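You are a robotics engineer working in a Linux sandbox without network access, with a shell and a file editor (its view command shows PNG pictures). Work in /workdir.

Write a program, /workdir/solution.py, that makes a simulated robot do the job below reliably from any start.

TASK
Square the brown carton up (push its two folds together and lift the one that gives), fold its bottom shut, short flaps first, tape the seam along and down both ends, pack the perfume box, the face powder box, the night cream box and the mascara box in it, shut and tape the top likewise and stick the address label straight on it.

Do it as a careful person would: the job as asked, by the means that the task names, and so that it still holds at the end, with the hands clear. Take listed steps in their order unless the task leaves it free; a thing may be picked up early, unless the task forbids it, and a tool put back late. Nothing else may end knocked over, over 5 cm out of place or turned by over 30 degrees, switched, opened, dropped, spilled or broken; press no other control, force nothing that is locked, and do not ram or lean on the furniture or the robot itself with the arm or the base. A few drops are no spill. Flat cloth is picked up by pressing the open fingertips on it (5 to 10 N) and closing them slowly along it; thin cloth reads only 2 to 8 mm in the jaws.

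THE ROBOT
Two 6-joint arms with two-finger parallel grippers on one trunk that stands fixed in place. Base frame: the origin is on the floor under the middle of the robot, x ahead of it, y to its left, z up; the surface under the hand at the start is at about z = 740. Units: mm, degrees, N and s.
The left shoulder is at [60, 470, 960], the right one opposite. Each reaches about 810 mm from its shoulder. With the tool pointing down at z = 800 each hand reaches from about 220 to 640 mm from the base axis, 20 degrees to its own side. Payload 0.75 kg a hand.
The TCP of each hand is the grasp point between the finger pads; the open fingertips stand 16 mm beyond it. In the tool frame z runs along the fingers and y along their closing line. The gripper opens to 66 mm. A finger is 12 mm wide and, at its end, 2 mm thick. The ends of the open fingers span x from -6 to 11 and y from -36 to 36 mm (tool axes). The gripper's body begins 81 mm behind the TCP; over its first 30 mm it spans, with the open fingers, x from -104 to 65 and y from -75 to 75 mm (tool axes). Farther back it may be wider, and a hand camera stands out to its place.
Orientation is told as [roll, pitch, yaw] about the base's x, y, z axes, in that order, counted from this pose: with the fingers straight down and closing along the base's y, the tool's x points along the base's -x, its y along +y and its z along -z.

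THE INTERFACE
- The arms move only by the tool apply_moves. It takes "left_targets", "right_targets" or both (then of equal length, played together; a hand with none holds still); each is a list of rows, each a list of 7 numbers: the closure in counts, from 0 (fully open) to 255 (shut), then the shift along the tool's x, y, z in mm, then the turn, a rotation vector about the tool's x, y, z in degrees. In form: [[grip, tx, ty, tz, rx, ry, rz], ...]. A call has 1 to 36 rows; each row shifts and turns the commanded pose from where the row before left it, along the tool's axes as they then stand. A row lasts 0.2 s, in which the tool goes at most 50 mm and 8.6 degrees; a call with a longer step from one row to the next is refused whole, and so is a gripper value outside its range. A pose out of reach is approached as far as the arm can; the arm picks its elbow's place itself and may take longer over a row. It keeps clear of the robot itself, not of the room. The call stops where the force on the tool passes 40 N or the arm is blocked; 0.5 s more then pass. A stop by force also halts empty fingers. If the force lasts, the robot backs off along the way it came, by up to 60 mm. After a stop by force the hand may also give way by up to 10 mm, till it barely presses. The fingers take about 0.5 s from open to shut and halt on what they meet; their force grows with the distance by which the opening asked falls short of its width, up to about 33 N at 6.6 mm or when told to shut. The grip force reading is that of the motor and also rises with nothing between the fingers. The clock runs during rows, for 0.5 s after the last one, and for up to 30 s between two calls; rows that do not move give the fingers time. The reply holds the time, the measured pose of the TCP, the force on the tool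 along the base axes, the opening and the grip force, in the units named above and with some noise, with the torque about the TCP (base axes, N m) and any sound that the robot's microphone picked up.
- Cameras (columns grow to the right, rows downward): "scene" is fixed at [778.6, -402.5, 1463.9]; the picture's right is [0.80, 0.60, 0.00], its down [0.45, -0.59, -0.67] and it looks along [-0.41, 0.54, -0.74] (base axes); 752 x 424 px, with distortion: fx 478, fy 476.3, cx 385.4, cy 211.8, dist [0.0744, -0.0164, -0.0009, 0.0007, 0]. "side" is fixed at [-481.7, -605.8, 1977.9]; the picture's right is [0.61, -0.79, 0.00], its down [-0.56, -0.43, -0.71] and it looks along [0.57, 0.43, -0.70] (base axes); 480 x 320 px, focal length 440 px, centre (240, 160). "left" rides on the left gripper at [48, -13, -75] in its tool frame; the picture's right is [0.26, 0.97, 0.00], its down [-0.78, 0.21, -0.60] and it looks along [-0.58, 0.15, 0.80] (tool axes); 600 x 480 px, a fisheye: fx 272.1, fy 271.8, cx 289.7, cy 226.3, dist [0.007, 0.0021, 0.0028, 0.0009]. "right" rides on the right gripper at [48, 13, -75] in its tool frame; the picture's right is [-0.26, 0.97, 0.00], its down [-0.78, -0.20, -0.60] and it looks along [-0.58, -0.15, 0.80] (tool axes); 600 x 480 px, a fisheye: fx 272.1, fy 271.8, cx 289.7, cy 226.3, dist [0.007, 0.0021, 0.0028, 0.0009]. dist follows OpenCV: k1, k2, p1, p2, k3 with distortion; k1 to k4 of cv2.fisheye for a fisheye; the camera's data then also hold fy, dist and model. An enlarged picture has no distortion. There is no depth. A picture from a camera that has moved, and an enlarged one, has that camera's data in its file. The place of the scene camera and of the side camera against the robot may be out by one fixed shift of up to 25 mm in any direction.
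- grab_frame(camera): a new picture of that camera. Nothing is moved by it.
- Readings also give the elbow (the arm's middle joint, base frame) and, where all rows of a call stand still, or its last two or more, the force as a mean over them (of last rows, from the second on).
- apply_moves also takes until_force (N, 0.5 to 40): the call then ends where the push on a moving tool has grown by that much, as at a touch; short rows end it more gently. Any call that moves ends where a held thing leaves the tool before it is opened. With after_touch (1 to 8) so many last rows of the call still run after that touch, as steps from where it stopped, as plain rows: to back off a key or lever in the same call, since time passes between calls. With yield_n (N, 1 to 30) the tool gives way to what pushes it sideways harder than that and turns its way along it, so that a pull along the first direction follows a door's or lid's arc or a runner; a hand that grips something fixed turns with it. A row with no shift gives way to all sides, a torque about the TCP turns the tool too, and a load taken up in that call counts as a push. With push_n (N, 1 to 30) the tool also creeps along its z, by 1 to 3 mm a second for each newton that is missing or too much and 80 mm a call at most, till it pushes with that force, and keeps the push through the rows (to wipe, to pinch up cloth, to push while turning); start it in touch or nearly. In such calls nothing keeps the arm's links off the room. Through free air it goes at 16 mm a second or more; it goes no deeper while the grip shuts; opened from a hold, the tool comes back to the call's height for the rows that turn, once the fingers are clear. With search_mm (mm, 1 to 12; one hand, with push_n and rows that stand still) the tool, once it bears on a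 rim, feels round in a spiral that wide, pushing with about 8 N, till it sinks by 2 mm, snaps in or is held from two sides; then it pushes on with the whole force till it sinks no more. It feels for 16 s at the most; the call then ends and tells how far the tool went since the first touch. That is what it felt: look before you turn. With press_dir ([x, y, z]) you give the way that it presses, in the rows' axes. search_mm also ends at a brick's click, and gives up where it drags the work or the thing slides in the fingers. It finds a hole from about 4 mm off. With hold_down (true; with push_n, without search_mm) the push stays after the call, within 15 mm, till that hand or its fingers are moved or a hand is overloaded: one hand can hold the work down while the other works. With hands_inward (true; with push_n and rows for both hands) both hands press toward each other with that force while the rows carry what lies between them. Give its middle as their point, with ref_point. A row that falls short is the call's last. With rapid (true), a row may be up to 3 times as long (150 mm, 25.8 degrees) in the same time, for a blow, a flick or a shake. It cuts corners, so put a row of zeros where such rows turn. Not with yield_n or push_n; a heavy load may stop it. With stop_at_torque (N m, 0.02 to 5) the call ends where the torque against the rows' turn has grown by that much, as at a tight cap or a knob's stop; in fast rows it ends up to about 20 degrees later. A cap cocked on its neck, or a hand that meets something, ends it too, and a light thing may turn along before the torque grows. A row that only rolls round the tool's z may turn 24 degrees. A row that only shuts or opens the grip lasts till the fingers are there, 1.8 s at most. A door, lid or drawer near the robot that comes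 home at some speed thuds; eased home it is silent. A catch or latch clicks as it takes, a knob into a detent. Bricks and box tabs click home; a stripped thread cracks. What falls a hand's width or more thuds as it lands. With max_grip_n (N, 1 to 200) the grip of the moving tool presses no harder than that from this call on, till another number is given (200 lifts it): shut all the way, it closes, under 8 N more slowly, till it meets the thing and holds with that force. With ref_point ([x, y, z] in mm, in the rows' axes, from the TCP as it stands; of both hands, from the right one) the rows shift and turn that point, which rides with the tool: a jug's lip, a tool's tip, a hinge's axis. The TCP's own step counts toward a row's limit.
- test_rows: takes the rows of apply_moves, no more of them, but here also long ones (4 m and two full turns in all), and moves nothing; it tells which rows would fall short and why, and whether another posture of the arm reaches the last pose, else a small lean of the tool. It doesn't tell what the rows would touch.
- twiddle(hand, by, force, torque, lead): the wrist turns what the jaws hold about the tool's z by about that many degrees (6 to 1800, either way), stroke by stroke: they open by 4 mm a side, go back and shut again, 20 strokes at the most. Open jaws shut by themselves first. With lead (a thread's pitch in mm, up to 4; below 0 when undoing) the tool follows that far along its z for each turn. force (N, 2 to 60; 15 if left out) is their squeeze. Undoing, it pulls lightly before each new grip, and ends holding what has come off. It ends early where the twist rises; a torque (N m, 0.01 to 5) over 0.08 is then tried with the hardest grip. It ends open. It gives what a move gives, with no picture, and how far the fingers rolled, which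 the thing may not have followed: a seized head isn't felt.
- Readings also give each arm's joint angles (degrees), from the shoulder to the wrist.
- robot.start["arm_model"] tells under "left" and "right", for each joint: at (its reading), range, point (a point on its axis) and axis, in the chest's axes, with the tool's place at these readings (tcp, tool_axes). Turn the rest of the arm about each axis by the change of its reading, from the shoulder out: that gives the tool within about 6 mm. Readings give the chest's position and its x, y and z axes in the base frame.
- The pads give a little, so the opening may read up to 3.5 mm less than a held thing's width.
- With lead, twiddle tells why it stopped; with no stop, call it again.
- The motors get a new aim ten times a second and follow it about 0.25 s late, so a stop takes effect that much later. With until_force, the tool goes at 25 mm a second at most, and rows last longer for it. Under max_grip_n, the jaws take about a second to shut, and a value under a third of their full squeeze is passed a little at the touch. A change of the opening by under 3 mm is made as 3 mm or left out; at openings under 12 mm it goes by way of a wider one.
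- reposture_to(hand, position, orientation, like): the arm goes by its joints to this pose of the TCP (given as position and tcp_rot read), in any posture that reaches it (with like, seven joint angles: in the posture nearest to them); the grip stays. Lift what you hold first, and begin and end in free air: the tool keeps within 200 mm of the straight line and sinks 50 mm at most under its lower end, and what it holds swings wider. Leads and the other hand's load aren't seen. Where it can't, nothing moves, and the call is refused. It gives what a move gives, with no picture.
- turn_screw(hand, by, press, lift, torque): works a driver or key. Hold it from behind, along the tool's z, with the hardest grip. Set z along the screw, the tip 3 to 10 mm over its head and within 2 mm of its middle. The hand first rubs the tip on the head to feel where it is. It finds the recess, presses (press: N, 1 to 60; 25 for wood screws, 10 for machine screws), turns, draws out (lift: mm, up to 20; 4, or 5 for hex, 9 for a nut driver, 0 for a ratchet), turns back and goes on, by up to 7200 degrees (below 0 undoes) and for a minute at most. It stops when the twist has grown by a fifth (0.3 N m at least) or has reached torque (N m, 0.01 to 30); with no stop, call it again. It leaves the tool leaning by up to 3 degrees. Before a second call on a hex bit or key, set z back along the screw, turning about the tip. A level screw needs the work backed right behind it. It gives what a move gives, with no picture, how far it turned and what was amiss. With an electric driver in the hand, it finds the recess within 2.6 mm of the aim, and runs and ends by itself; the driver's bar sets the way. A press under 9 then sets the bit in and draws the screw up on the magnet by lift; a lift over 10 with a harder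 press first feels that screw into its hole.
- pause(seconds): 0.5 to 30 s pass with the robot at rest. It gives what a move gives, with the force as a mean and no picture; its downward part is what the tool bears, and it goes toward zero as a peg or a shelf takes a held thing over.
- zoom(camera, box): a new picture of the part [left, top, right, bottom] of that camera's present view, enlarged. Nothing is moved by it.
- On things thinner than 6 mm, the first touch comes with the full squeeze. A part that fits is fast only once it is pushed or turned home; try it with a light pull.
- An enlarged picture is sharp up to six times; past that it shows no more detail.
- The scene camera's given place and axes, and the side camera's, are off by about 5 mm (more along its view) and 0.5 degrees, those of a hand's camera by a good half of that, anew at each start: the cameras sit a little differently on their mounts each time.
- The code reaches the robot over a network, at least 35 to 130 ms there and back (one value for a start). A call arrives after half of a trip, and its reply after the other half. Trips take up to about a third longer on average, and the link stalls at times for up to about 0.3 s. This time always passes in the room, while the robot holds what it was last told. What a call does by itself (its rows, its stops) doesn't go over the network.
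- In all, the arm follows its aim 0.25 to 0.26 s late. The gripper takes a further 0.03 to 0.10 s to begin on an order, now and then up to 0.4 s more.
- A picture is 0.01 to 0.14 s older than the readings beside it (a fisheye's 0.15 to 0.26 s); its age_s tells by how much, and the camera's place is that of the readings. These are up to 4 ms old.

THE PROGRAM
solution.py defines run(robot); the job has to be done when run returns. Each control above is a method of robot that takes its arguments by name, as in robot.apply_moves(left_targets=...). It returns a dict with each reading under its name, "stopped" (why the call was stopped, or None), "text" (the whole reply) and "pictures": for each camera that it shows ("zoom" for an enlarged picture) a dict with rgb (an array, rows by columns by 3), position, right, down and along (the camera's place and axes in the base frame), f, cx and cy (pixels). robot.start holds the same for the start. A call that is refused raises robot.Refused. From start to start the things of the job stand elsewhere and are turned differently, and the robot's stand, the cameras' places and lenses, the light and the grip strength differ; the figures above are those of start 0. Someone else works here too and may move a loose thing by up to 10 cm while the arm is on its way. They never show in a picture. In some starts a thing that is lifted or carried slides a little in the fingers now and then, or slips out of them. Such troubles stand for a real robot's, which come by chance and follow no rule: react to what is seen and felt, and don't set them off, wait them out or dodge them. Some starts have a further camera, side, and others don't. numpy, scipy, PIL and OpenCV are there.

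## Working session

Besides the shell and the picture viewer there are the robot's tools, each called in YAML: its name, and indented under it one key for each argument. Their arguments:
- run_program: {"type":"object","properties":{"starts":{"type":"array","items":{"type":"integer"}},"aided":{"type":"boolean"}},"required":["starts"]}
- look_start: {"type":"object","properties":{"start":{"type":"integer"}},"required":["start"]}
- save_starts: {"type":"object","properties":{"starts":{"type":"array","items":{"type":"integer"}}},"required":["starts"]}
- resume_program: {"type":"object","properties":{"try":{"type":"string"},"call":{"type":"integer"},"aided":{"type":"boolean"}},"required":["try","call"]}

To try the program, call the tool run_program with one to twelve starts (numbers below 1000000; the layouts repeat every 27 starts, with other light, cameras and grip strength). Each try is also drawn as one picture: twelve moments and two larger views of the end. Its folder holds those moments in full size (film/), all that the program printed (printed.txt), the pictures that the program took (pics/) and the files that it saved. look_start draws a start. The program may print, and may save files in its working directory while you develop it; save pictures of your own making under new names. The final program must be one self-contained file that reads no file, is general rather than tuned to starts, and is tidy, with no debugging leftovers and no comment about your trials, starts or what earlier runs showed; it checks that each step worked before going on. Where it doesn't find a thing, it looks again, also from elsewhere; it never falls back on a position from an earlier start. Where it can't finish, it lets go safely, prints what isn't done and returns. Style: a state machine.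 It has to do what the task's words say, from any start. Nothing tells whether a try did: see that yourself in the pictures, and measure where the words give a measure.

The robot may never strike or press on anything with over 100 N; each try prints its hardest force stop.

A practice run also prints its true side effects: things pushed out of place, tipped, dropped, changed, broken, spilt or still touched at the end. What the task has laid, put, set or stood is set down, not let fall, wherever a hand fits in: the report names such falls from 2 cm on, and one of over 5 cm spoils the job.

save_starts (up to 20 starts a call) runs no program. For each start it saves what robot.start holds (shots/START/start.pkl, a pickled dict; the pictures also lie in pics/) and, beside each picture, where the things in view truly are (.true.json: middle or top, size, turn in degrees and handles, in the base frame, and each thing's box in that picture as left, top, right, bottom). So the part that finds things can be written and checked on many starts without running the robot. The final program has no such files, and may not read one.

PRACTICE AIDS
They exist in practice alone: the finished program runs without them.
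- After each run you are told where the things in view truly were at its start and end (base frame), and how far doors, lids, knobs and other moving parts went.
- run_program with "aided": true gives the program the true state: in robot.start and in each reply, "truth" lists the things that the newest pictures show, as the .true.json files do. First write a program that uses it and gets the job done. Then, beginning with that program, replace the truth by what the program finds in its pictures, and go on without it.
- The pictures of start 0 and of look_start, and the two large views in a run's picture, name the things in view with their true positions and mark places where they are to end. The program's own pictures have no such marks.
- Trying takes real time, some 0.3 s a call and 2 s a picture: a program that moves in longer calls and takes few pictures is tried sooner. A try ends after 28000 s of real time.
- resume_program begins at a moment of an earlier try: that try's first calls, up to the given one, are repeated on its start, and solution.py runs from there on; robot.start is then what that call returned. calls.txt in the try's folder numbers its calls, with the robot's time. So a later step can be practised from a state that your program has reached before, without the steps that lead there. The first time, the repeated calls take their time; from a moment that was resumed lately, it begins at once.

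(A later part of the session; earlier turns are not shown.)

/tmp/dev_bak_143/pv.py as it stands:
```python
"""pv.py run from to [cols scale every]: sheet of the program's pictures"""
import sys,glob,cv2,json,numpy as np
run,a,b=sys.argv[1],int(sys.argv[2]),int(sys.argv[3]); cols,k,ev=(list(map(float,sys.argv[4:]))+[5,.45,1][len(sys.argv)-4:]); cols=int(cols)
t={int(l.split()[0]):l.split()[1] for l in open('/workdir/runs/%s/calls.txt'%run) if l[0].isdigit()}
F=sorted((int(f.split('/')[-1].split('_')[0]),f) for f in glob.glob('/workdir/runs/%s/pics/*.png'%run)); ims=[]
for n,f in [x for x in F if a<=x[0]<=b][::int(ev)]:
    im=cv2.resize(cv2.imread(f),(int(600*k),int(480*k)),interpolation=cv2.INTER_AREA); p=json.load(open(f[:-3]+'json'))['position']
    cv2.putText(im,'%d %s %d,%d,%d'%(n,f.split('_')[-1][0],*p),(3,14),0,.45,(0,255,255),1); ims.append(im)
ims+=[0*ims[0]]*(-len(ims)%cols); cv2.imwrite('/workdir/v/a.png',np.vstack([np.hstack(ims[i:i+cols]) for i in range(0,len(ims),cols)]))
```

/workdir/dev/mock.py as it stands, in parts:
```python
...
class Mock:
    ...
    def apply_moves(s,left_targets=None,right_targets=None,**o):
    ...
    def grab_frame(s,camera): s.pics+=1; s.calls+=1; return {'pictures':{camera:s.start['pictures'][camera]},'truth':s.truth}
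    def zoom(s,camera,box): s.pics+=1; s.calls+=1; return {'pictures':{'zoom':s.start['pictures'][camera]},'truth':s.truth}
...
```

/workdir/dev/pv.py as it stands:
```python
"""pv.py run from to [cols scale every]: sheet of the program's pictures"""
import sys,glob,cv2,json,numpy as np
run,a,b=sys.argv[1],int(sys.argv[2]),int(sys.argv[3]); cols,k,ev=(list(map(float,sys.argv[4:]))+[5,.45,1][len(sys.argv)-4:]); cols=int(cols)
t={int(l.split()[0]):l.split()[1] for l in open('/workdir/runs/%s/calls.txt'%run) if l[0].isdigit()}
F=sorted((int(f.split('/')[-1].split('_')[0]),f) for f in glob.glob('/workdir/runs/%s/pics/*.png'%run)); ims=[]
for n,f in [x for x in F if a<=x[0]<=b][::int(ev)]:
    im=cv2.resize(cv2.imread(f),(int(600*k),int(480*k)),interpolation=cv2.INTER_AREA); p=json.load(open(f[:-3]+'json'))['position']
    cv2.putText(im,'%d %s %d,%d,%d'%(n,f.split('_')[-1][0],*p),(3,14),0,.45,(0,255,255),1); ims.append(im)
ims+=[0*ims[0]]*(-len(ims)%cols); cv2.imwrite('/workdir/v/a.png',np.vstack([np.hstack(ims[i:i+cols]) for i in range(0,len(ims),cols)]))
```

View /workdir/v/a.png

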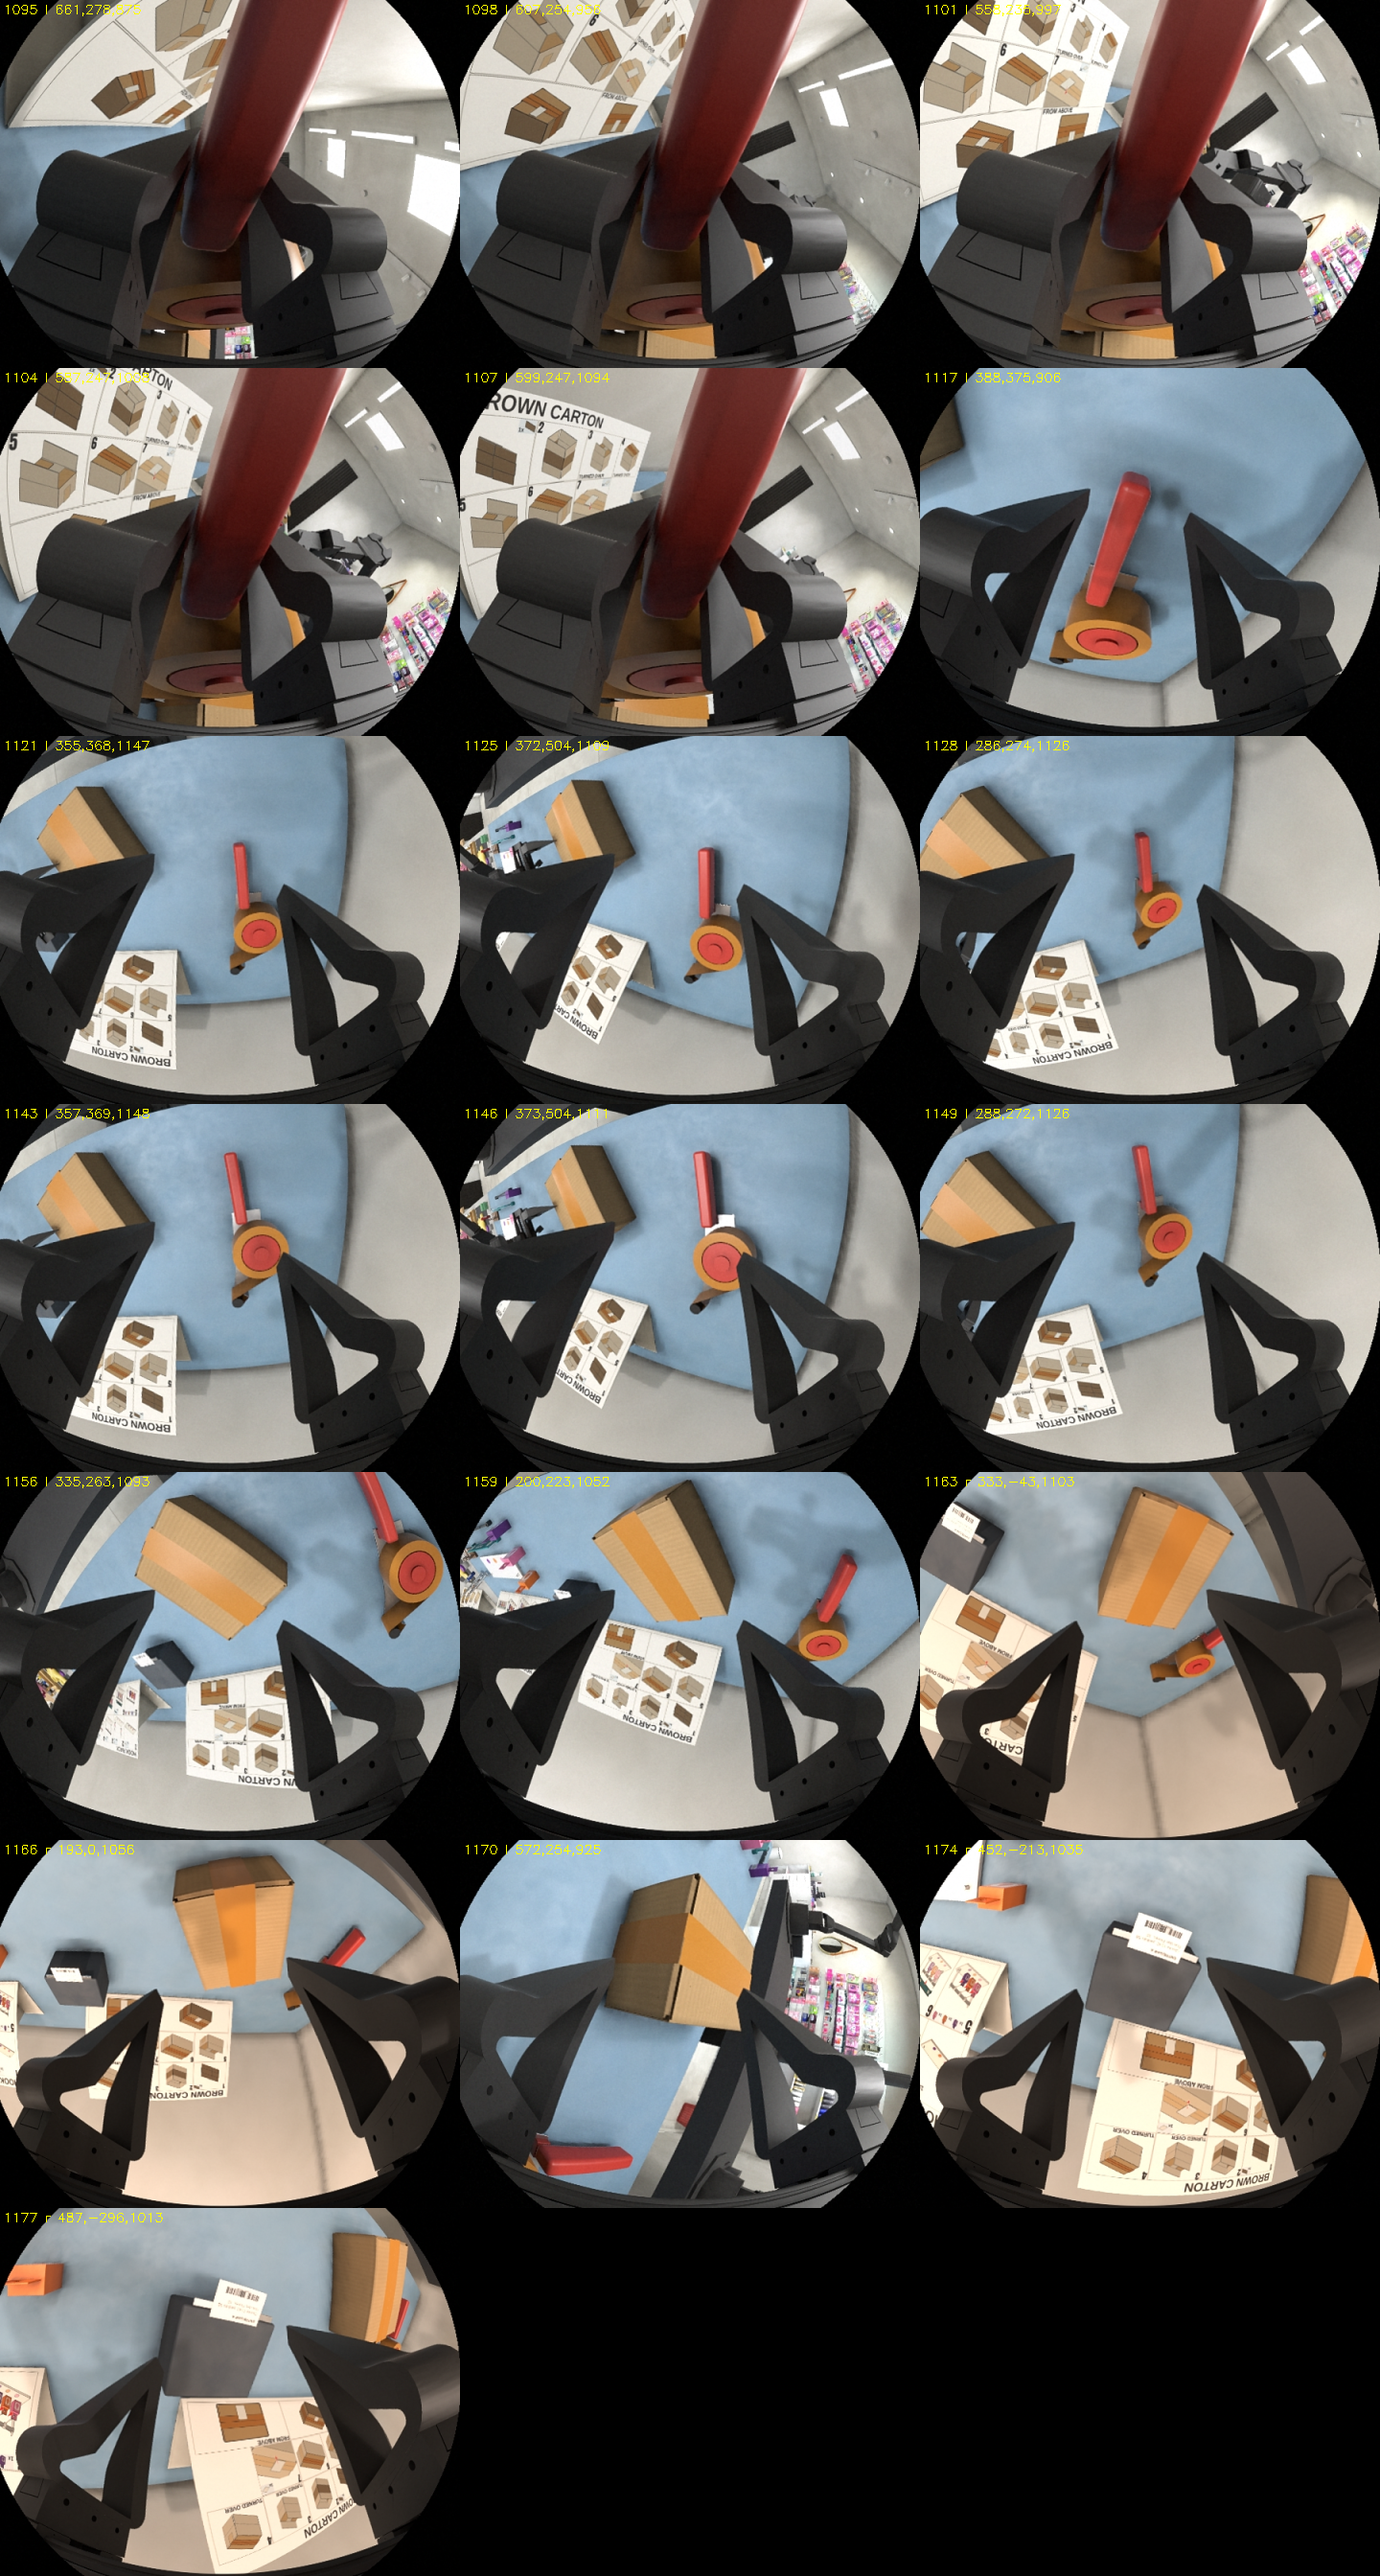

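View /workdir/runs/144_start224/film.png

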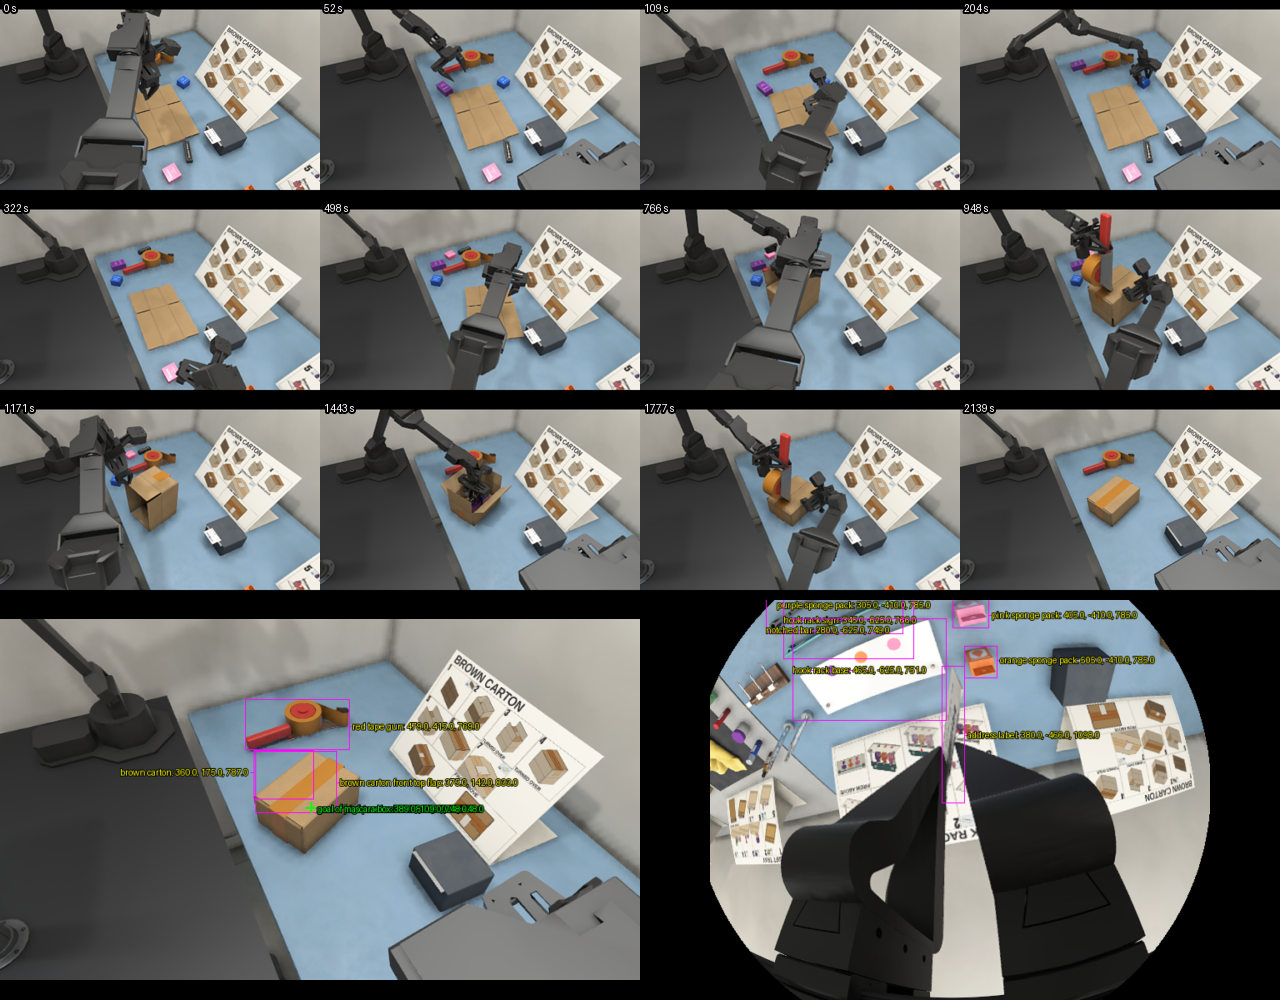

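```bash
cd /workdir; python3 dev/pv.py 144_start224 1178 1260 2 1.0 1; ls runs/144_start224/pics | sort -n | tail -28 | grep png | tr '\n' ' '; ls runs/144_start224; cat dev/harness.py | head -120
```

```text
1174_right.png 1177_right.png 1198_left.png 1201_left.png 1252_left.png 1255_left.png 1259_left.png 1262_left.png 1266_left.png 1269_left.png 1273_left.png 1276_left.png 1280_left.png 1283_left.png calls.txt
film
film.png
pics
printed.txt
solution.py


# ---- dev only
import pickle, time, os, glob, io, traceback
np.set_printoptions(precision=1,suppress=True,linewidth=220)
Pose.__repr__=lambda s:'%s z%s y%s'%(s.p.round(1),(s.R[:,2]*100).round(),(s.R[:,1]*100).round())
class Dev:
    """wraps the robot: counts calls, keeps pictures and truth"""
    def __init__(s,robot): s.r=robot; s.start=robot.start; s.Refused=robot.Refused; s.n=0; s.T={}; s.shots=[]; s.heard=[]; s.t=0; s.said=[]
    def __getattr__(s,k):
        f=getattr(s.r,k)
        def call(**a):
            s.n+=1; r=f(**a); s.t=r.get('time_s',s.t)
            if r.get('pictures') and r.get('truth'): s.last={t['name'].replace('brown carton','c'):t for t in r['truth']}; s.T.update(s.last)
            s.heard+=[l.replace('heard: ','') for l in r.get('text','').split('\n') if l.startswith('heard')]
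            if r.get('stopped'): print('   [%d stop: %s]'%(s.n,str(r['stopped'])[:70]))
            return r
        return call
class SceneView:
    """A picture with its lens and the place it was taken from."""

    def __init__(self, picture):
        self.rgb = picture["rgb"]
        u, _, vt = np.linalg.svd(vec([picture[k] for k in ("right", "down", "along")]).T)
        self.pose = Pose(picture["position"], u @ vt)
        self.f = vec(picture["f"], picture.get("fy", picture["f"]))
        self.centre = vec(picture["cx"], picture["cy"])
        self.fisheye = picture.get("model") == "fisheye"
        self.dist = vec(list(picture.get("dist", ())) + [0] * 5)[:5]

    def bend(self, t):
        k, s = self.dist, t * t
        return 1 + s * (k[0] + s * (k[1] + s * (k[2] + s * k[3])))

    def warp(self, a, b):
        k1, k2, p1, p2, k3 = self.dist
        s = np.minimum(a * a + b * b, 2.0)
        return 1 + s * (k1 + s * (k2 + s * k3)), 2 * p1 * a * b + p2 * (s + 2 * a * a), p1 * (s + 2 * b * b) + 2 * p2 * a * b

    def project(self, points, pose=None):
        x, y, z = np.moveaxis((pose or self.pose).inv() @ points, -1, 0)
        if self.fisheye:
            r = np.hypot(x, y) + 1e-9
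            t = np.arctan2(r, z)
            scale = t * self.bend(t) / r
            a, b = x * scale, y * scale
        else:
            a, b = x / np.maximum(z, 1e-3), y / np.maximum(z, 1e-3)
            gain, da, db = self.warp(a, b)
            a, b = a * gain + da, b * gain + db
        return np.stack([a, b], -1) * self.f + self.centre

class Saver(pickle.Pickler):
    def persistent_id(s,o):
        if isinstance(o,type) and globals().get(o.__name__) is o: return o.__name__
        if isinstance(o,Dev): return 'DEV'
class Loader(pickle.Unpickler):
    def persistent_load(s,k): return globals()[k]
_sight=Sight.__init__
def sight(self,picture,arm):
    _sight(self,picture,arm)
    self.png,self.meta,self.w=cv2.imencode('.png',picture['rgb'])[1],{k:v for k,v in picture.items() if k!='rgb'},arm.width
    if 'DEV' in globals(): DEV.shots.append(dict(n=DEV.n,state=JOB.state,arm=arm.name,q=arm.q.copy(),reading=(arm.reading.p,arm.reading.R),offset=arm.offset.copy(),skew=arm.skew.copy(),width=arm.width,tone=arm.table_tone,
        meta={k:v for k,v in picture.items() if k!='rgb'},png=self.png,truth=getattr(DEV,'last',{})))
Sight.__init__=sight
def _get(s): return s.png,s.meta,s.arm,s.q,s.mount,s.hidden.astype(bool).tobytes()[:0],s.w
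def _set(s,v): s.later=v
def wake(s):
    png,meta,arm,q,mount,_,w=s.later; keep=arm.q,arm.width; arm.q,arm.width=q,w; _sight(s,dict(meta,rgb=cv2.imdecode(png,1)),arm); arm.q,arm.width=keep; s.mount=mount; s.place(); s.png,s.meta,s.w=png,meta,w
Sight.__getstate__=_get; Sight.__setstate__=_set
def heard():
    h=DEV.heard[:]; DEV.heard.clear(); return h
def TT(cams=('scene','side')):
    T={}
    for c in cams:
        try: DEV.last={}; DEV.grab_frame(camera=c); T.update(DEV.last)
        except DEV.Refused: pass
        if sum(k.startswith('c ') for k in T)>6: break
    return T
def szoom(P,half=50,cam='scene'):
    u,v=JOB.views[cam].project(vec(P)); w,h=(752,424) if cam=='scene' else (480,320); u=np.clip(u,half*1.3,w-half*1.3); v=np.clip(v,half,h-half)
    DEV.last={}; DEV.zoom(camera=cam,box=[int(u-half*1.3),int(v-half),int(u+half*1.3),int(v+half)]); return DEV.last
CP={'left wall':(101.7,0,0),'right wall':(-101.7,0,0),'back wall':(0,71.7,0)}
CV={'left bottom flap':(100,0,-42),'right bottom flap':(-100,0,-42),'left top flap':(100,0,42),'right top flap':(-100,0,42),
    'front bottom flap':(0,-70,-46),'back bottom flap':(0,70,-46),'front top flap':(0,-70,46),'back top flap':(0,70,46)}
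def cpose(T):
    A=[];B=[]
    for k,p in CP.items():
        if 'c '+k in T: A.append(p);B.append(T['c '+k]['centre'])
    for k,p in CV.items():
        if 'c '+k in T: A.append(p);B.append(T['c '+k]['pivot'])
    if 'c' in T: A.append((0,-71.7,0));B.append(T['c']['centre'])
    if len(A)<3: return Pose()
    A=vec(A);B=vec(B); R=Rotation.align_vectors(B-B.mean(0),A-A.mean(0))[0].as_matrix()
    return Pose(B.mean(0)-R@A.mean(0),R)
def flaps(T): return ' '.join('%s=%d'%(''.join(w[0] for w in n.split()[1:3]),round(float(str(t['now']).split()[0]))) for n,t in sorted(T.items()) if 'now' in t and n.startswith('c '))
def tell(tag='',T=None):
    T=TT() if T is None else T; c=cpose(T); print('  T',tag,c.p.round(),'hd %.1f up %.2f'%(wrap(place_of(c)[2],180),c.R[2,2]),flaps(T),*heard())
    return T
def truecarton(job,T):
    c=cpose(T)
    if c.R[:,2]@job.carton.R[:,2]<0: c=c@Pose(R=rot((180,0,0)))
    if c.R[:,0]@job.carton.R[:,0]<0: c=c@Pose(R=rot((0,0,180)))
    return c
def check_carton(job,T=None):
    T=T or TT(); d=job.carton.inv()@truecarton(job,T); print('  true-seen',d.p,rotvec(d.R),flaps(T))
def report(job,tag,zoom=0):
    T=TT(('side',))
    if len(T)<9: T=TT(('scene',))|T
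    if zoom: szoom(job.carton.p+(0,0,50),zoom)
    d=job.carton.inv()@truecarton(job,T); k='b' if not job.turned else 't'
    print('  R',tag,'moved',d.p.round(),rotvec(d.R).round(),*[w for w in flaps(T).split() if w[1]==k or w[:2]=='lw'],*[a.name[0]+' %s F%s w%.1f'%((job.carton.R.T@(a.pose.p-a.goal.p)).round(),(job.carton.R.T@a.force).round(),a.width) for a in job.rig.arms if a.pose.p[2]<TABLE+300],*heard())
def snapshot(job):
    b=io.BytesIO(); Saver(b).dump(job); pickle.dump((DEV.n,DEV.t,job.state,np.r_[job.left.q,job.right.q],job.start_id),open('snap_%03d.key'%DEV.n,'wb')); open('snap_%03d.job'%DEV.n,'wb').write(b.getvalue())
def restore(robot):
    q=np.r_[robot.start['left_joint angles'],robot.start['right_joint angles']][[0,1,3,4,5,6,7,8,10,11,12,13]] if 'left_joint angles' in robot.start else None
    best=None
    for f in sorted(glob.glob('/workdir/runs/*/snap_*.key'))[::-1]:
        n,t,state,qq,sid=pickle.load(open(f,'rb')); d=abs(t-robot.start['time_s'])*.3+np.abs(q-qq).sum()
        if best is None or d<best[0]-.01: best=d,f,n,t
```

View /workdir/v/a.png

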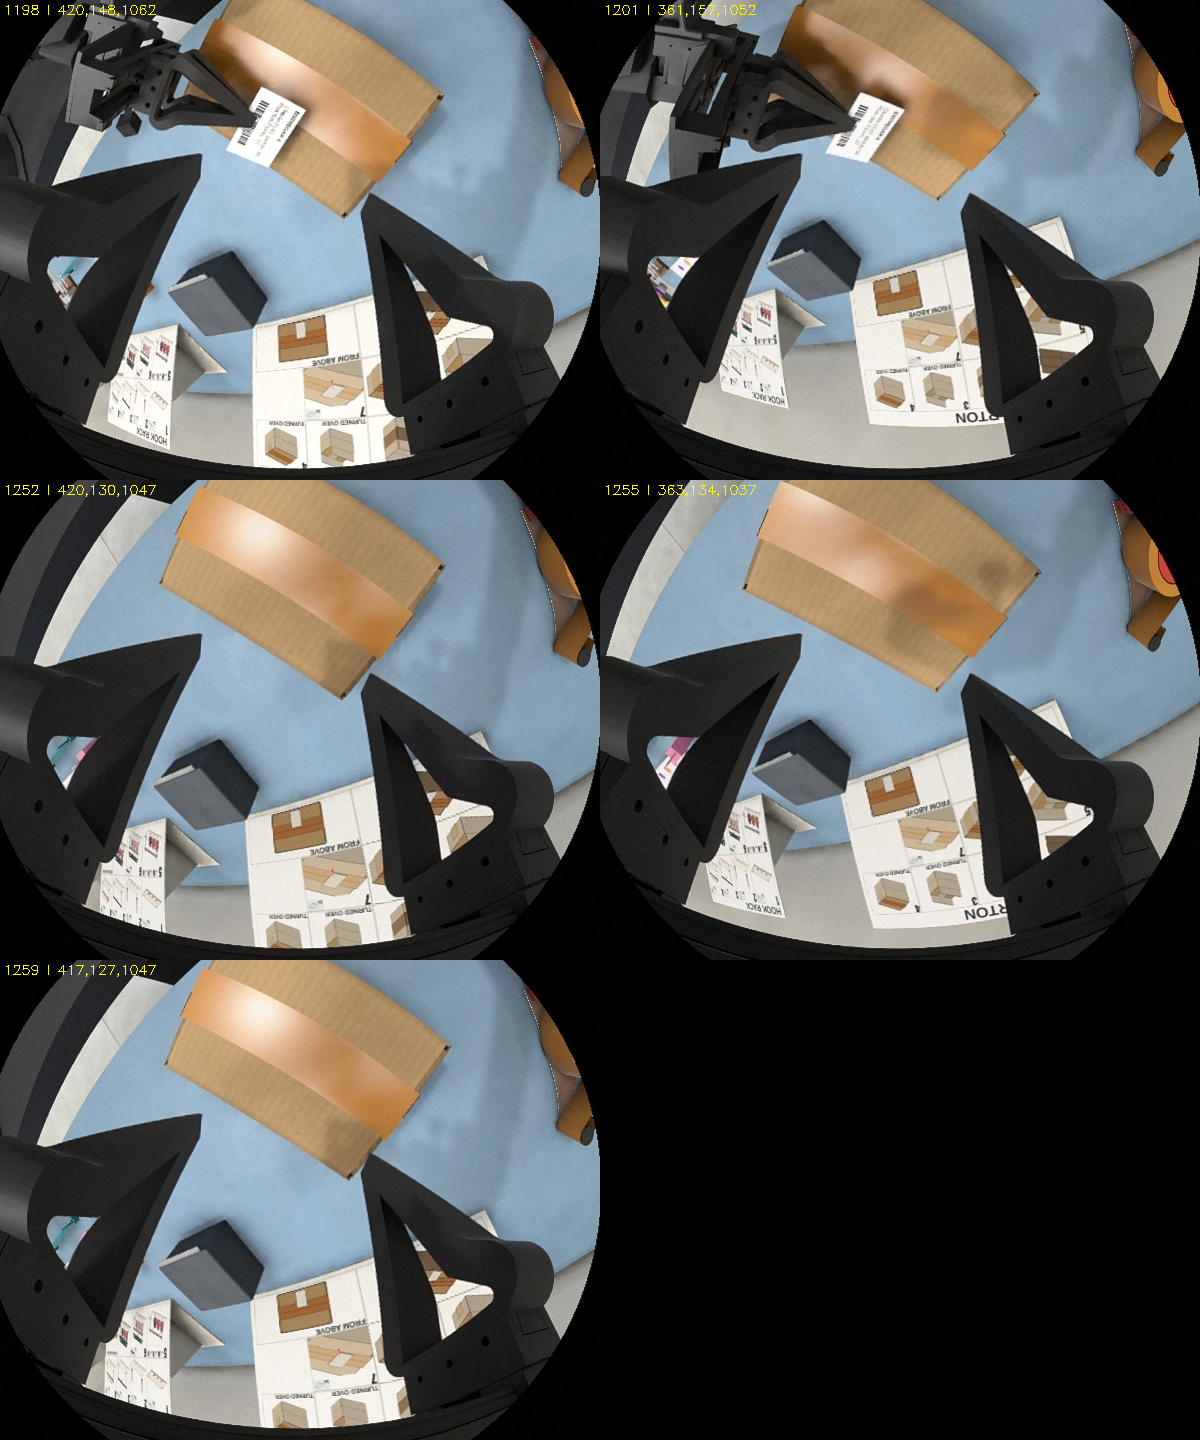

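```bash
cd /workdir; grep -n "def opening" -A4 dev/core.py; grep -n "def labelrep" -A12 dev/harness.py; grep -n "def press" -A5 dev/p_6job.py | head -8; sed -n '/^class Rig/,$p' dev/core.py; cat > solution.py <<'E'
import numpy as np
def show(r,tag):
    print(tag,*[(k,r[k]) for k in ('left_position','left_contact_force','right_position','right_contact_force','right_width') if k in r])
def pics(robot):
    for c in ('left','right'):
        r=robot.grab_frame(camera=c)
        for t in r.get('truth',[]):
            if t['name']=='address label': print('  ',c,{k:v for k,v in t.items() if k not in ('name','box')})
    robot.zoom(camera='scene',box=[335,190,425,250])
def run(robot):
    show(robot.start,'start'); print(robot.start['text'][:600]); pics(robot)
    g=int(255*(1-6/66))
    show(robot.apply_moves(right_targets=[[g,0,0,0,0,0,0]]*2),'open'); pics(robot)
    for i in range(5):
        show(robot.apply_moves(right_targets=[[g,0,0,-4,0,0,0]]*2),'back'); pics(robot)
E
```

```text
425:def opening(width):
426-    """The grip value for an opening in mm."""
427-    return round(255 * (1 - min(width, 66) / 66))
185:def labelrep(job,tag,half=22):
186-    R=job.right; P=R.pose@vec(4,0,25) if tag not in('out','L off','end') else job.carton@LABEL_PLACE.p
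187-    T={}
188-    for c in ('scene','side'):
189-        try: T.update(szoom(P,half if c=='scene' else half*.7,c))
190-        except Exception: pass
191-    t=T.get('address label'); print('  L',tag,'w',R.width,t and ('in tool',R.pose.inv()@vec(t['centre']),'on carton',job.carton.inv()@vec(t['centre']),'yaw %.1f'%wrap(t['yaw']-place_of(job.carton)[2]),'tilt',t['tilt'],t['size'],t.get('foot_top_z')),'dev',(R.pose.p-R.goal.p).round(),R.force,*heard())
192-
193-def packrep(job,box):
194-    s=job.scout.shot(job.left); t=getattr(DEV,'last',{}).get(box.name); b,share=box.fitted([s])
195-    top=box.foot@level(-box.size[:2]*.4,box.size[:2]*.8,3.,box.size[2])
196-    print('  P',box.name,'colour %.2f'%s.shows(box.colour,top).mean(),'fit',b.place-box.place,round(share,2),t and ('true',box.pose.inv()@vec(t['centre']),t['tilt']),*heard())
316:    def press_folds(self, keys, least=0.0, **where):
317-        harder = 1.3 if self.troubles["square"] else 1.0
318-        forces = [(0, -max(harder * key[1], least), -3) for key in keys], [(0, harder * key[1], -key[2]) for key in keys]
319-        self.rig.play({arm: [self.at_folds(key, **where)[arm] for key in keys] for arm in self.rig.arms},
320-                      pushes={arm: [(lying(self.flat).R @ force, tip) for force in pushes]
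321-                              for arm, pushes, tip in zip(self.rig.arms, forces, FOLD_TIPS)})
--
375:        def press(keys):
class Rig:
    """Both arms, moved in true coordinates."""

    def __init__(self, robot):
        self.robot = robot
        self.left, self.right = Arm("left", robot.start), Arm("right", robot.start)
        self.arms = (self.left, self.right)
        self.heard = Counter()

    def note(self, reply):
        for line in reply["text"].splitlines():
            if line.startswith("heard"):
                self.heard.update(re.findall("[a-z]+", line))
        for arm in self.arms:
            arm.read(reply)
        return reply

    def send(self, **arguments):
        stopped = self.note(self.robot.apply_moves(**arguments))["stopped"]
        if stopped:
            self.regain(stopped, *self.arms)

    def play(self, tracks, grips=None, pushes=None, free=False, **options):
        """Play lists of poses, one pose a row, on one or both arms."""
        n = max(len(t) for t in tracks.values())

        def padded(items):
            items = items if isinstance(items, list) else [items]
            return items + items[-1:] * (n - len(items))

        angles = {arm: arm.solve(padded(track)) for arm, track in tracks.items()}
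        rows = {arm: arm.rows(qs, padded((grips or {}).get(arm)), padded((pushes or {}).get(arm)))
                for arm, qs in angles.items()}
        for i in range(0, n, 36):
            targets = {arm.name + "_targets": r[i:i + 36] for arm, r in rows.items()}
            self.send(**targets, **options)
        if free:
            for arm in tracks:
                arm.learn()

    def regain(self, why, *arms):
        """After a stop, find out what these arms now aim at."""
        self.note(self.robot.pause(seconds=0.8))
        for arm in arms:
            arm.guess_aim()
        raise Trouble(why) if "left the tool" in why else Stopped(why)

    def move(self, arm, *ways, step=30.0, turn=6.0, grip=None, push=None, **options):
        self.play({arm: sample(arm.goal, ways, step, turn)}, {arm: grip}, {arm: push}, **options)

    def move_all(self, ways, step=30.0, turn=6.0, **options):
        self.play({arm: sample(arm.goal, way, step, turn) for arm, way in ways.items()}, **options)

    def settle(self, goals, within=1.0):
        """Go to these poses in free air and take out what the joints' friction leaves."""
        for _ in range(4):
            self.move_all({arm: [goal] for arm, goal in goals.items()}, 15.0, free=True)
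            if all(arm.pose.gap(goal)[0] < within for arm, goal in goals.items()):
                break
        for arm in goals:
            self.confirm(arm, 12)

    def swing(self, arm, q, grip=None):
        """Go to these joint angles, all joints turning evenly."""
        line = np.linspace(arm.q_goal, q, 41)
        stretched = np.flatnonzero(np.abs(line[:, 4]) < STRETCHED)
        if len(stretched):
            first, last = line[np.clip(stretched[[0, -1]] + (-1, 1), 0, 40)]
            self.glide(arm, first, grip)
            for stop in np.linspace(first, last, int(np.abs(last - first).max() / 60) + 2)[1:]:
                self.reposture(arm, stop)
        self.glide(arm, q, grip)

    def glide(self, arm, q, grip):
        n = int(np.abs(q - arm.q_goal).sum() / 3) + 2
        track, last = [], arm.q_goal
        for t in np.linspace(0, 1, n)[1:]:
            here = arm.q_goal + t * (q - arm.q_goal)
            mm, deg = arm.fk(last).gap(arm.fk(here))
            if mm > 25 or deg > 4.5 or np.abs(here - last).max() > 5 or t == 1:
                track.append(here)
                last = here
        self.play({arm: track}, {arm: grip}, free=True)
        self.confirm(arm)

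    def reposture(self, arm, q):
        """Take the wrist through its stretched position, where rows would stall."""
        arm.rows([q], [None], [None])
        arm.aim = arm.fk(arm.q_aim)
        turn = Rotation.from_matrix(arm.aim.R @ TOOL_DOWN).as_euler("xyz", degrees=True)
        try:
            self.note(self.robot.reposture_to(hand=arm.name, position=arm.aim.p.tolist(), orientation=turn.tolist(),
                                              like=np.insert(arm.q_aim, 2, 0).tolist()))
        except self.robot.Refused as why:
            self.regain(str(why), arm)
        self.confirm(arm)

    def confirm(self, arm, within=20.0):
        mm, deg = arm.pose.gap(arm.goal)
        if mm > within or deg > 12 or np.abs(arm.q + arm.offset - arm.q_goal).max() > 20:
            self.regain("the %s arm is not where it was sent" % arm.name, arm)

    def set_grip(self, grips, force=200):
        """Open or shut the fingers, pressing no harder than the force."""
        for arm, grip in grips.items():
            arm.grip = grip
        rows = {arm.name + "_targets": [[int(grip), 0, 0, 0, 0, 0, 0]] for arm, grip in grips.items()}
        self.send(**rows, max_grip_n=force)


def opening(width):
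    """The grip value for an opening in mm."""
    return round(255 * (1 - min(width, 66) / 66))
```

resume_program:
  try: "144_start224"
  call: 1146
  aided: true

```text
start 224: the program ran to its end; ended at 2033 s after 27 calls; force stops 1, the hardest at 40 N; side effects: pc label is still touched; pc carton back top is still touched; picture: runs/145_start224/film.png
truly, at the start (base frame, mm): perfume box middle [293.0, 273.0, 757.0], turned -163.0 degrees; brown carton inside top [366.0, 128.0, 813.0], turned -95.0 degrees; face powder box middle [308.0, -225.0, 752.0], turned 93.0 degrees; night cream box middle [589.0, 179.0, 758.0], turned -162.0 degrees; mascara box middle [408.0, -177.0, 751.0], turned -21.0 degrees; address label middle [506.0, -186.0, 815.0], turned -92.0 degrees; brown carton left bottom flap middle [331.0, 162.0, 748.0], turned to 0.0 degrees (shut 90.0, open 0.0); brown carton left wall middle [408.0, 155.0, 748.0], turned to 2.0 degrees (shut 90.0, open 0.0); brown carton front bottom flap middle [324.0, 132.0, 742.0], turned to 0.0 degrees (shut 90.0, open 0.0); brown carton left top flap middle [485.0, 147.0, 748.0], turned to 0.0 degrees (shut 90.0, open 0.0); brown carton back bottom flap middle [311.0, -7.0, 751.0], turned to 0.0 degrees (shut 90.0, open 0.0); brown carton right bottom flap middle [312.0, -37.0, 744.0], turned to -0.0 degrees (shut 90.0, open 0.0); brown carton front top flap middle [486.0, 117.0, 742.0], turned to 0.0 degrees (shut 90.0, open 0.0); brown carton back wall middle [392.0, -15.0, 751.0], turned to 178.0 degrees (shut 90.0, open 0.0); brown carton right wall middle [389.0, -45.0, 744.0], turned to 2.0 degrees (shut 90.0, open 0.0); red tape gun middle [478.0, 416.0, 769.0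], turned 4.0 degrees
truly, at the end (base frame, mm): brown carton middle [360.0, 175.0, 787.0], turned 24.0 degrees; perfume box middle [365.0, 98.0, 764.0], turned -65.0 degrees; brown carton inside top [389.0, 109.0, 748.0], turned 24.0 degrees; face powder box middle [433.0, 130.0, 759.0], turned -155.0 degrees; night cream box middle [430.0, 127.0, 789.0], turned -65.0 degrees; mascara box middle [366.0, 99.0, 792.0], turned 116.0 degrees; address label middle [375.0, 61.0, 842.0], turned -66.0 degrees; brown carton back top flap middle [406.0, 77.0, 833.0], turned to 90.2 degrees (shut 90.0, open 0.0); brown carton left top flap middle [330.0, 82.0, 829.0], turned to 89.9 degrees (shut 90.0, open 0.0); brown carton right top flap middle [450.0, 136.0, 829.0], turned to 89.9 degrees (shut 90.0, open 0.0); brown carton front top flap middle [375.0, 142.0, 833.0], turned to 90.0 degrees (shut 90.0, open 0.0); brown carton back wall middle [420.0, 44.0, 787.0], turned to 90.6 degrees (shut 90.0, open 0.0); brown carton left wall middle [297.0, 67.0, 787.0], turned to 89.4 degrees (shut 90.0, open 0.0); brown carton right wall middle [483.0, 151.0, 787.0], turned to 89.4 degrees (shut 90.0, open 0.0); brown carton back bottom flap middle [406.0, 77.0, 742.0], turned to 90.0 degrees (shut 90.0, open 0.0); brown carton left bottom flap middle [330.0, 82.0, 745.0], turned to 89.7 degrees (shut 90.0, open 0.0)
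truly, parts that move: brown carton left bottom flap turns from 90 (shut) to 0 (open) degrees: 0 at the start, 0 to 95.2 on the way, 89.7 at the end; brown carton left wall turns from 90 (shut) to 0 (open) degrees: 2 at the start, 2 to 135 on the way, 89.4 at the end; brown carton front bottom flap turns from 90 (shut) to 0 (open) degrees: 0 at the start, -1.5 to 90.3 on the way, 90 at the end; brown carton left top flap turns from 90 (shut) to 0 (open) degrees: 0 at the start, -0.5 to 95.3 on the way, 89.9 at the end; brown carton back bottom flap turns from 90 (shut) to 0 (open) degrees: 0 at the start, -1.5 to 90.3 on the way, 90 at the end; brown carton right bottom flap turns from 90 (shut) to 0 (open) degrees: -0 at the start, -0.6 to 97.8 on the way, 89.7 at the end; brown carton front top flap turns from 90 (shut) to 0 (open) degrees: 0 at the start, -85.5 to 90.3 on the way, 90 at the end; brown carton back wall turns from 90 (shut) to 0 (open) degrees: 178 at the start, 45 to 178 on the way, 90.6 at the end
_contact_force', [-1.7, -2.9, 2.4]) ('right_width', 6.0)
   left {'centre': [405.0, 78.0, 840.0], 'size': [60.0, 40.0, 0.0], 'yaw': -66.0, 'tilt': 14, 'foot_top_z': [835.0, 845.0]}
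   right {'centre': [405.0, 78.0, 840.0], 'size': [60.0, 40.0, 0.0], 'yaw': -66.0, 'tilt': 14, 'foot_top_z': [835.0, 845.0]}
back ('left_position', [432.4, 92.8, 845.3]) ('left_contact_force', [4.1, -3.7, 17.0]) ('right_position', [372.4, 73.9, 846.5]) ('right_contact_force', [2.4, 6.0, -0.6]) ('right_width', 5.8)
   left {'centre': [403.0, 75.0, 838.0], 'size': [60.0, 40.0, 0.0], 'yaw': -66.0, 'tilt': 9, 'foot_top_z': [835.0, 842.0]}
   right {'centre': [403.0, 75.0, 838.0], 'size': [60.0, 40.0, 0.0], 'yaw': -66.0, 'tilt': 9, 'foot_top_z': [835.0, 841.0]}
back ('left_position', [432.4, 92.8, 845.3]) ('left_contact_force', [4.8, -3.5, 16.7]) ('right_position', [366.9, 69.5, 847.0]) ('right_contact_force', [2.4, 6.9, -1.4]) ('right_width', 6.0)
   left {'centre': [397.0, 71.0, 838.0], 'size': [60.0, 40.0, 0.0], 'yaw': -66.0, 'tilt': 9, 'foot_top_z': [835.0, 842.0]}
   right {'centre': [397.0, 71.0, 838.0], 'size': [60.0, 40.0, 0.0], 'yaw': -66.0, 'tilt': 9, 'foot_top_z': [835.0, 842.0]}
back ('left_position', [432.4, 92.8, 845.3]) ('left_contact_force', [4.8, -2.8, 16.8]) ('right_position', [359.0, 66.3, 846.9]) ('right_contact_force', [2.5, 6.6, -3.1]) ('right_width', 6.0)
   left {'centre': [389.0, 68.0, 838.0], 'size': [60.0, 40.0, 0.0], 'yaw': -66.0, 'tilt': 9, 'foot_top_z': [835.0, 842.0]}
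   right {'centre': [389.0, 68.0, 838.0], 'size': [60.0, 40.0, 0.0], 'yaw': -66.0, 'tilt': 9, 'foot_top_z': [835.0, 842.0]}
back ('left_position', [432.4, 92.8, 845.3]) ('left_contact_force', [3.8, -3.2, 17.3]) ('right_position', [351.4, 63.8, 849.9]) ('right_contact_force', [1.8, 6.3, -4.1]) ('right_width', 6.0)
   left {'centre': [381.0, 65.0, 840.0], 'size': [60.0, 40.0, 0.0], 'yaw': -66.0, 'tilt': 14, 'foot_top_z': [835.0, 845.0]}
   right {'centre': [381.0, 65.0, 840.0], 'size': [60.0, 40.0, 0.0], 'yaw': -66.0, 'tilt': 14, 'foot_top_z': [835.0, 845.0]}
back ('left_position', [432.4, 92.8, 845.3]) ('left_contact_force', [4.0, -3.3, 15.9]) ('right_position', [345.4, 60.7, 854.5]) ('right_contact_force', [1.6, 5.7, -3.4]) ('right_width', 6.0)
   left {'centre': [375.0, 62.0, 842.0], 'size': [60.0, 40.0, 0.0], 'yaw': -66.0, 'tilt': 20, 'foot_top_z': [835.0, 849.0]}
   right {'centre': [375.0, 62.0, 842.0], 'size': [60.0, 40.0, 0.0], 'yaw': -66.0, 'tilt': 20, 'foot_top_z': [835.0, 849.0]}
```

```bash
cd /workdir; head -c 1800 runs/145_start224/printed.txt; ls runs/145_start224/pics | tr '\n' ' '; python3 - <<'E'
import glob,cv2,numpy as np
F=sorted(glob.glob('/workdir/runs/145_start224/pics/*.png'),key=lambda f:int(f.split('/')[-1].split('_')[0]))
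F=F[-21:]
ims=[cv2.resize(cv2.imread(f),(600,480)) for f in F[:6]]
cv2.imwrite('/workdir/v/a.png',np.vstack([np.hstack(ims[i:i+3]) for i in (0,3)]))
E
```

```text
start ('left_position', [432.3, 92.8, 845.3]) ('left_contact_force', [3.5, -2.4, 16.3]) ('right_position', [375.0, 75.9, 849.6]) ('right_contact_force', [-2.0, -4.6, 2.0]) ('right_width', 0.0)
time_s: 2024.7
left_position: [432.3, 92.8, 845.3]
left_tcp_rot: [2.3, 11.7, 23.8]
left_contact_force: [3.5, -2.4, 16.3]
left_moment: [0.25, 0.27, -0.04]
left_width: 35.8
left_grasp_force: 0.1
left_joint angles: [41.7, 48.0, 0.0, 56.6, 9.8, 82.5, 63.4]
left_elbow: [255.9, 295.0, 1117.0]
right_position: [375.0, 75.9, 849.6]
right_tcp_rot: [-62.7, -2.1, 115.2]
right_contact_force: [-2.0, -4.6, 2.0]
right_moment: [-0.02, 0.02, -0.06]
right_width: 0.0
right_grasp_force: 33.0
right_joint angles: [71.6, 45.8, 0.0, 82.3, -92.2, 39.2, 30.0]
right_elbow: [140.9, -226.9, 1125.9]
left joints allow a turn
   left {'centre': [405.0, 77.0, 841.0], 'size': [60.0, 40.0, 0.0], 'yaw': -66.0, 'tilt': 13, 'foot_top_z': [835.0, 847.0]}
   right {'centre': [405.0, 77.0, 841.0], 'size': [60.0, 40.0, 0.0], 'yaw': -66.0, 'tilt': 13, 'foot_top_z': [835.0, 847.0]}
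open ('left_position', [432.3, 92.8, 845.3]) ('left_contact_force', [3.3, -3.6, 17.0]) ('right_position', [375.0, 76.4, 850.3]) ('right_contact_force', [-1.7, -2.9, 2.4]) ('right_width', 6.0)
   left {'centre': [405.0, 78.0, 840.0], 'size': [60.0, 40.0, 0.0], 'yaw': -66.0, 'tilt': 14, 'foot_top_z': [835.0, 845.0]}
   right {'centre': [405.0, 78.0, 840.0], 'size': [60.0, 40.0, 0.0], 'yaw': -66.0, 'tilt': 14, 'foot_top_z': [835.0, 845.0]}
back ('left_position', [432.4, 92.8, 845.3]) ('left_contact_force', [4.1, -3.7, 17.0]) ('right_position', [372.4, 73.9, 846.5]) ('right_contact_force', [2.4, 6.0, -0.6]) ('right_width', 5.8)
   left {'centre': [403.0, 75.0, 838.0], 'size': [60.0, 40.0, 0.0], 'yaw': -66.0, 'tilt': 9, 'foot_top_z': [835.0, 842.0]}
  1214_left.json 1214_left.png 1215_right.json 1215_right.png 1216_zoom.json 1216_zoom.png 1218_left.json 1218_left.png 1219_right.json 1219_right.png 1220_zoom.json 1220_zoom.png 1222_left.json 1222_left.png 1223_right.json 1223_right.png 1224_zoom.json 1224_zoom.png 1226_left.json 1226_left.png 1227_right.json 1227_right.png 1228_zoom.json 1228_zoom.png 1230_left.json 1230_left.png 1231_right.json 1231_right.png 1232_zoom.json 1232_zoom.png 1234_left.json 1234_left.png 1235_right.json 1235_right.png 1236_zoom.json 1236_zoom.png 1238_left.json 1238_left.png 1239_right.json 1239_right.png 1240_zoom.json 1240_zoom.png 
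```

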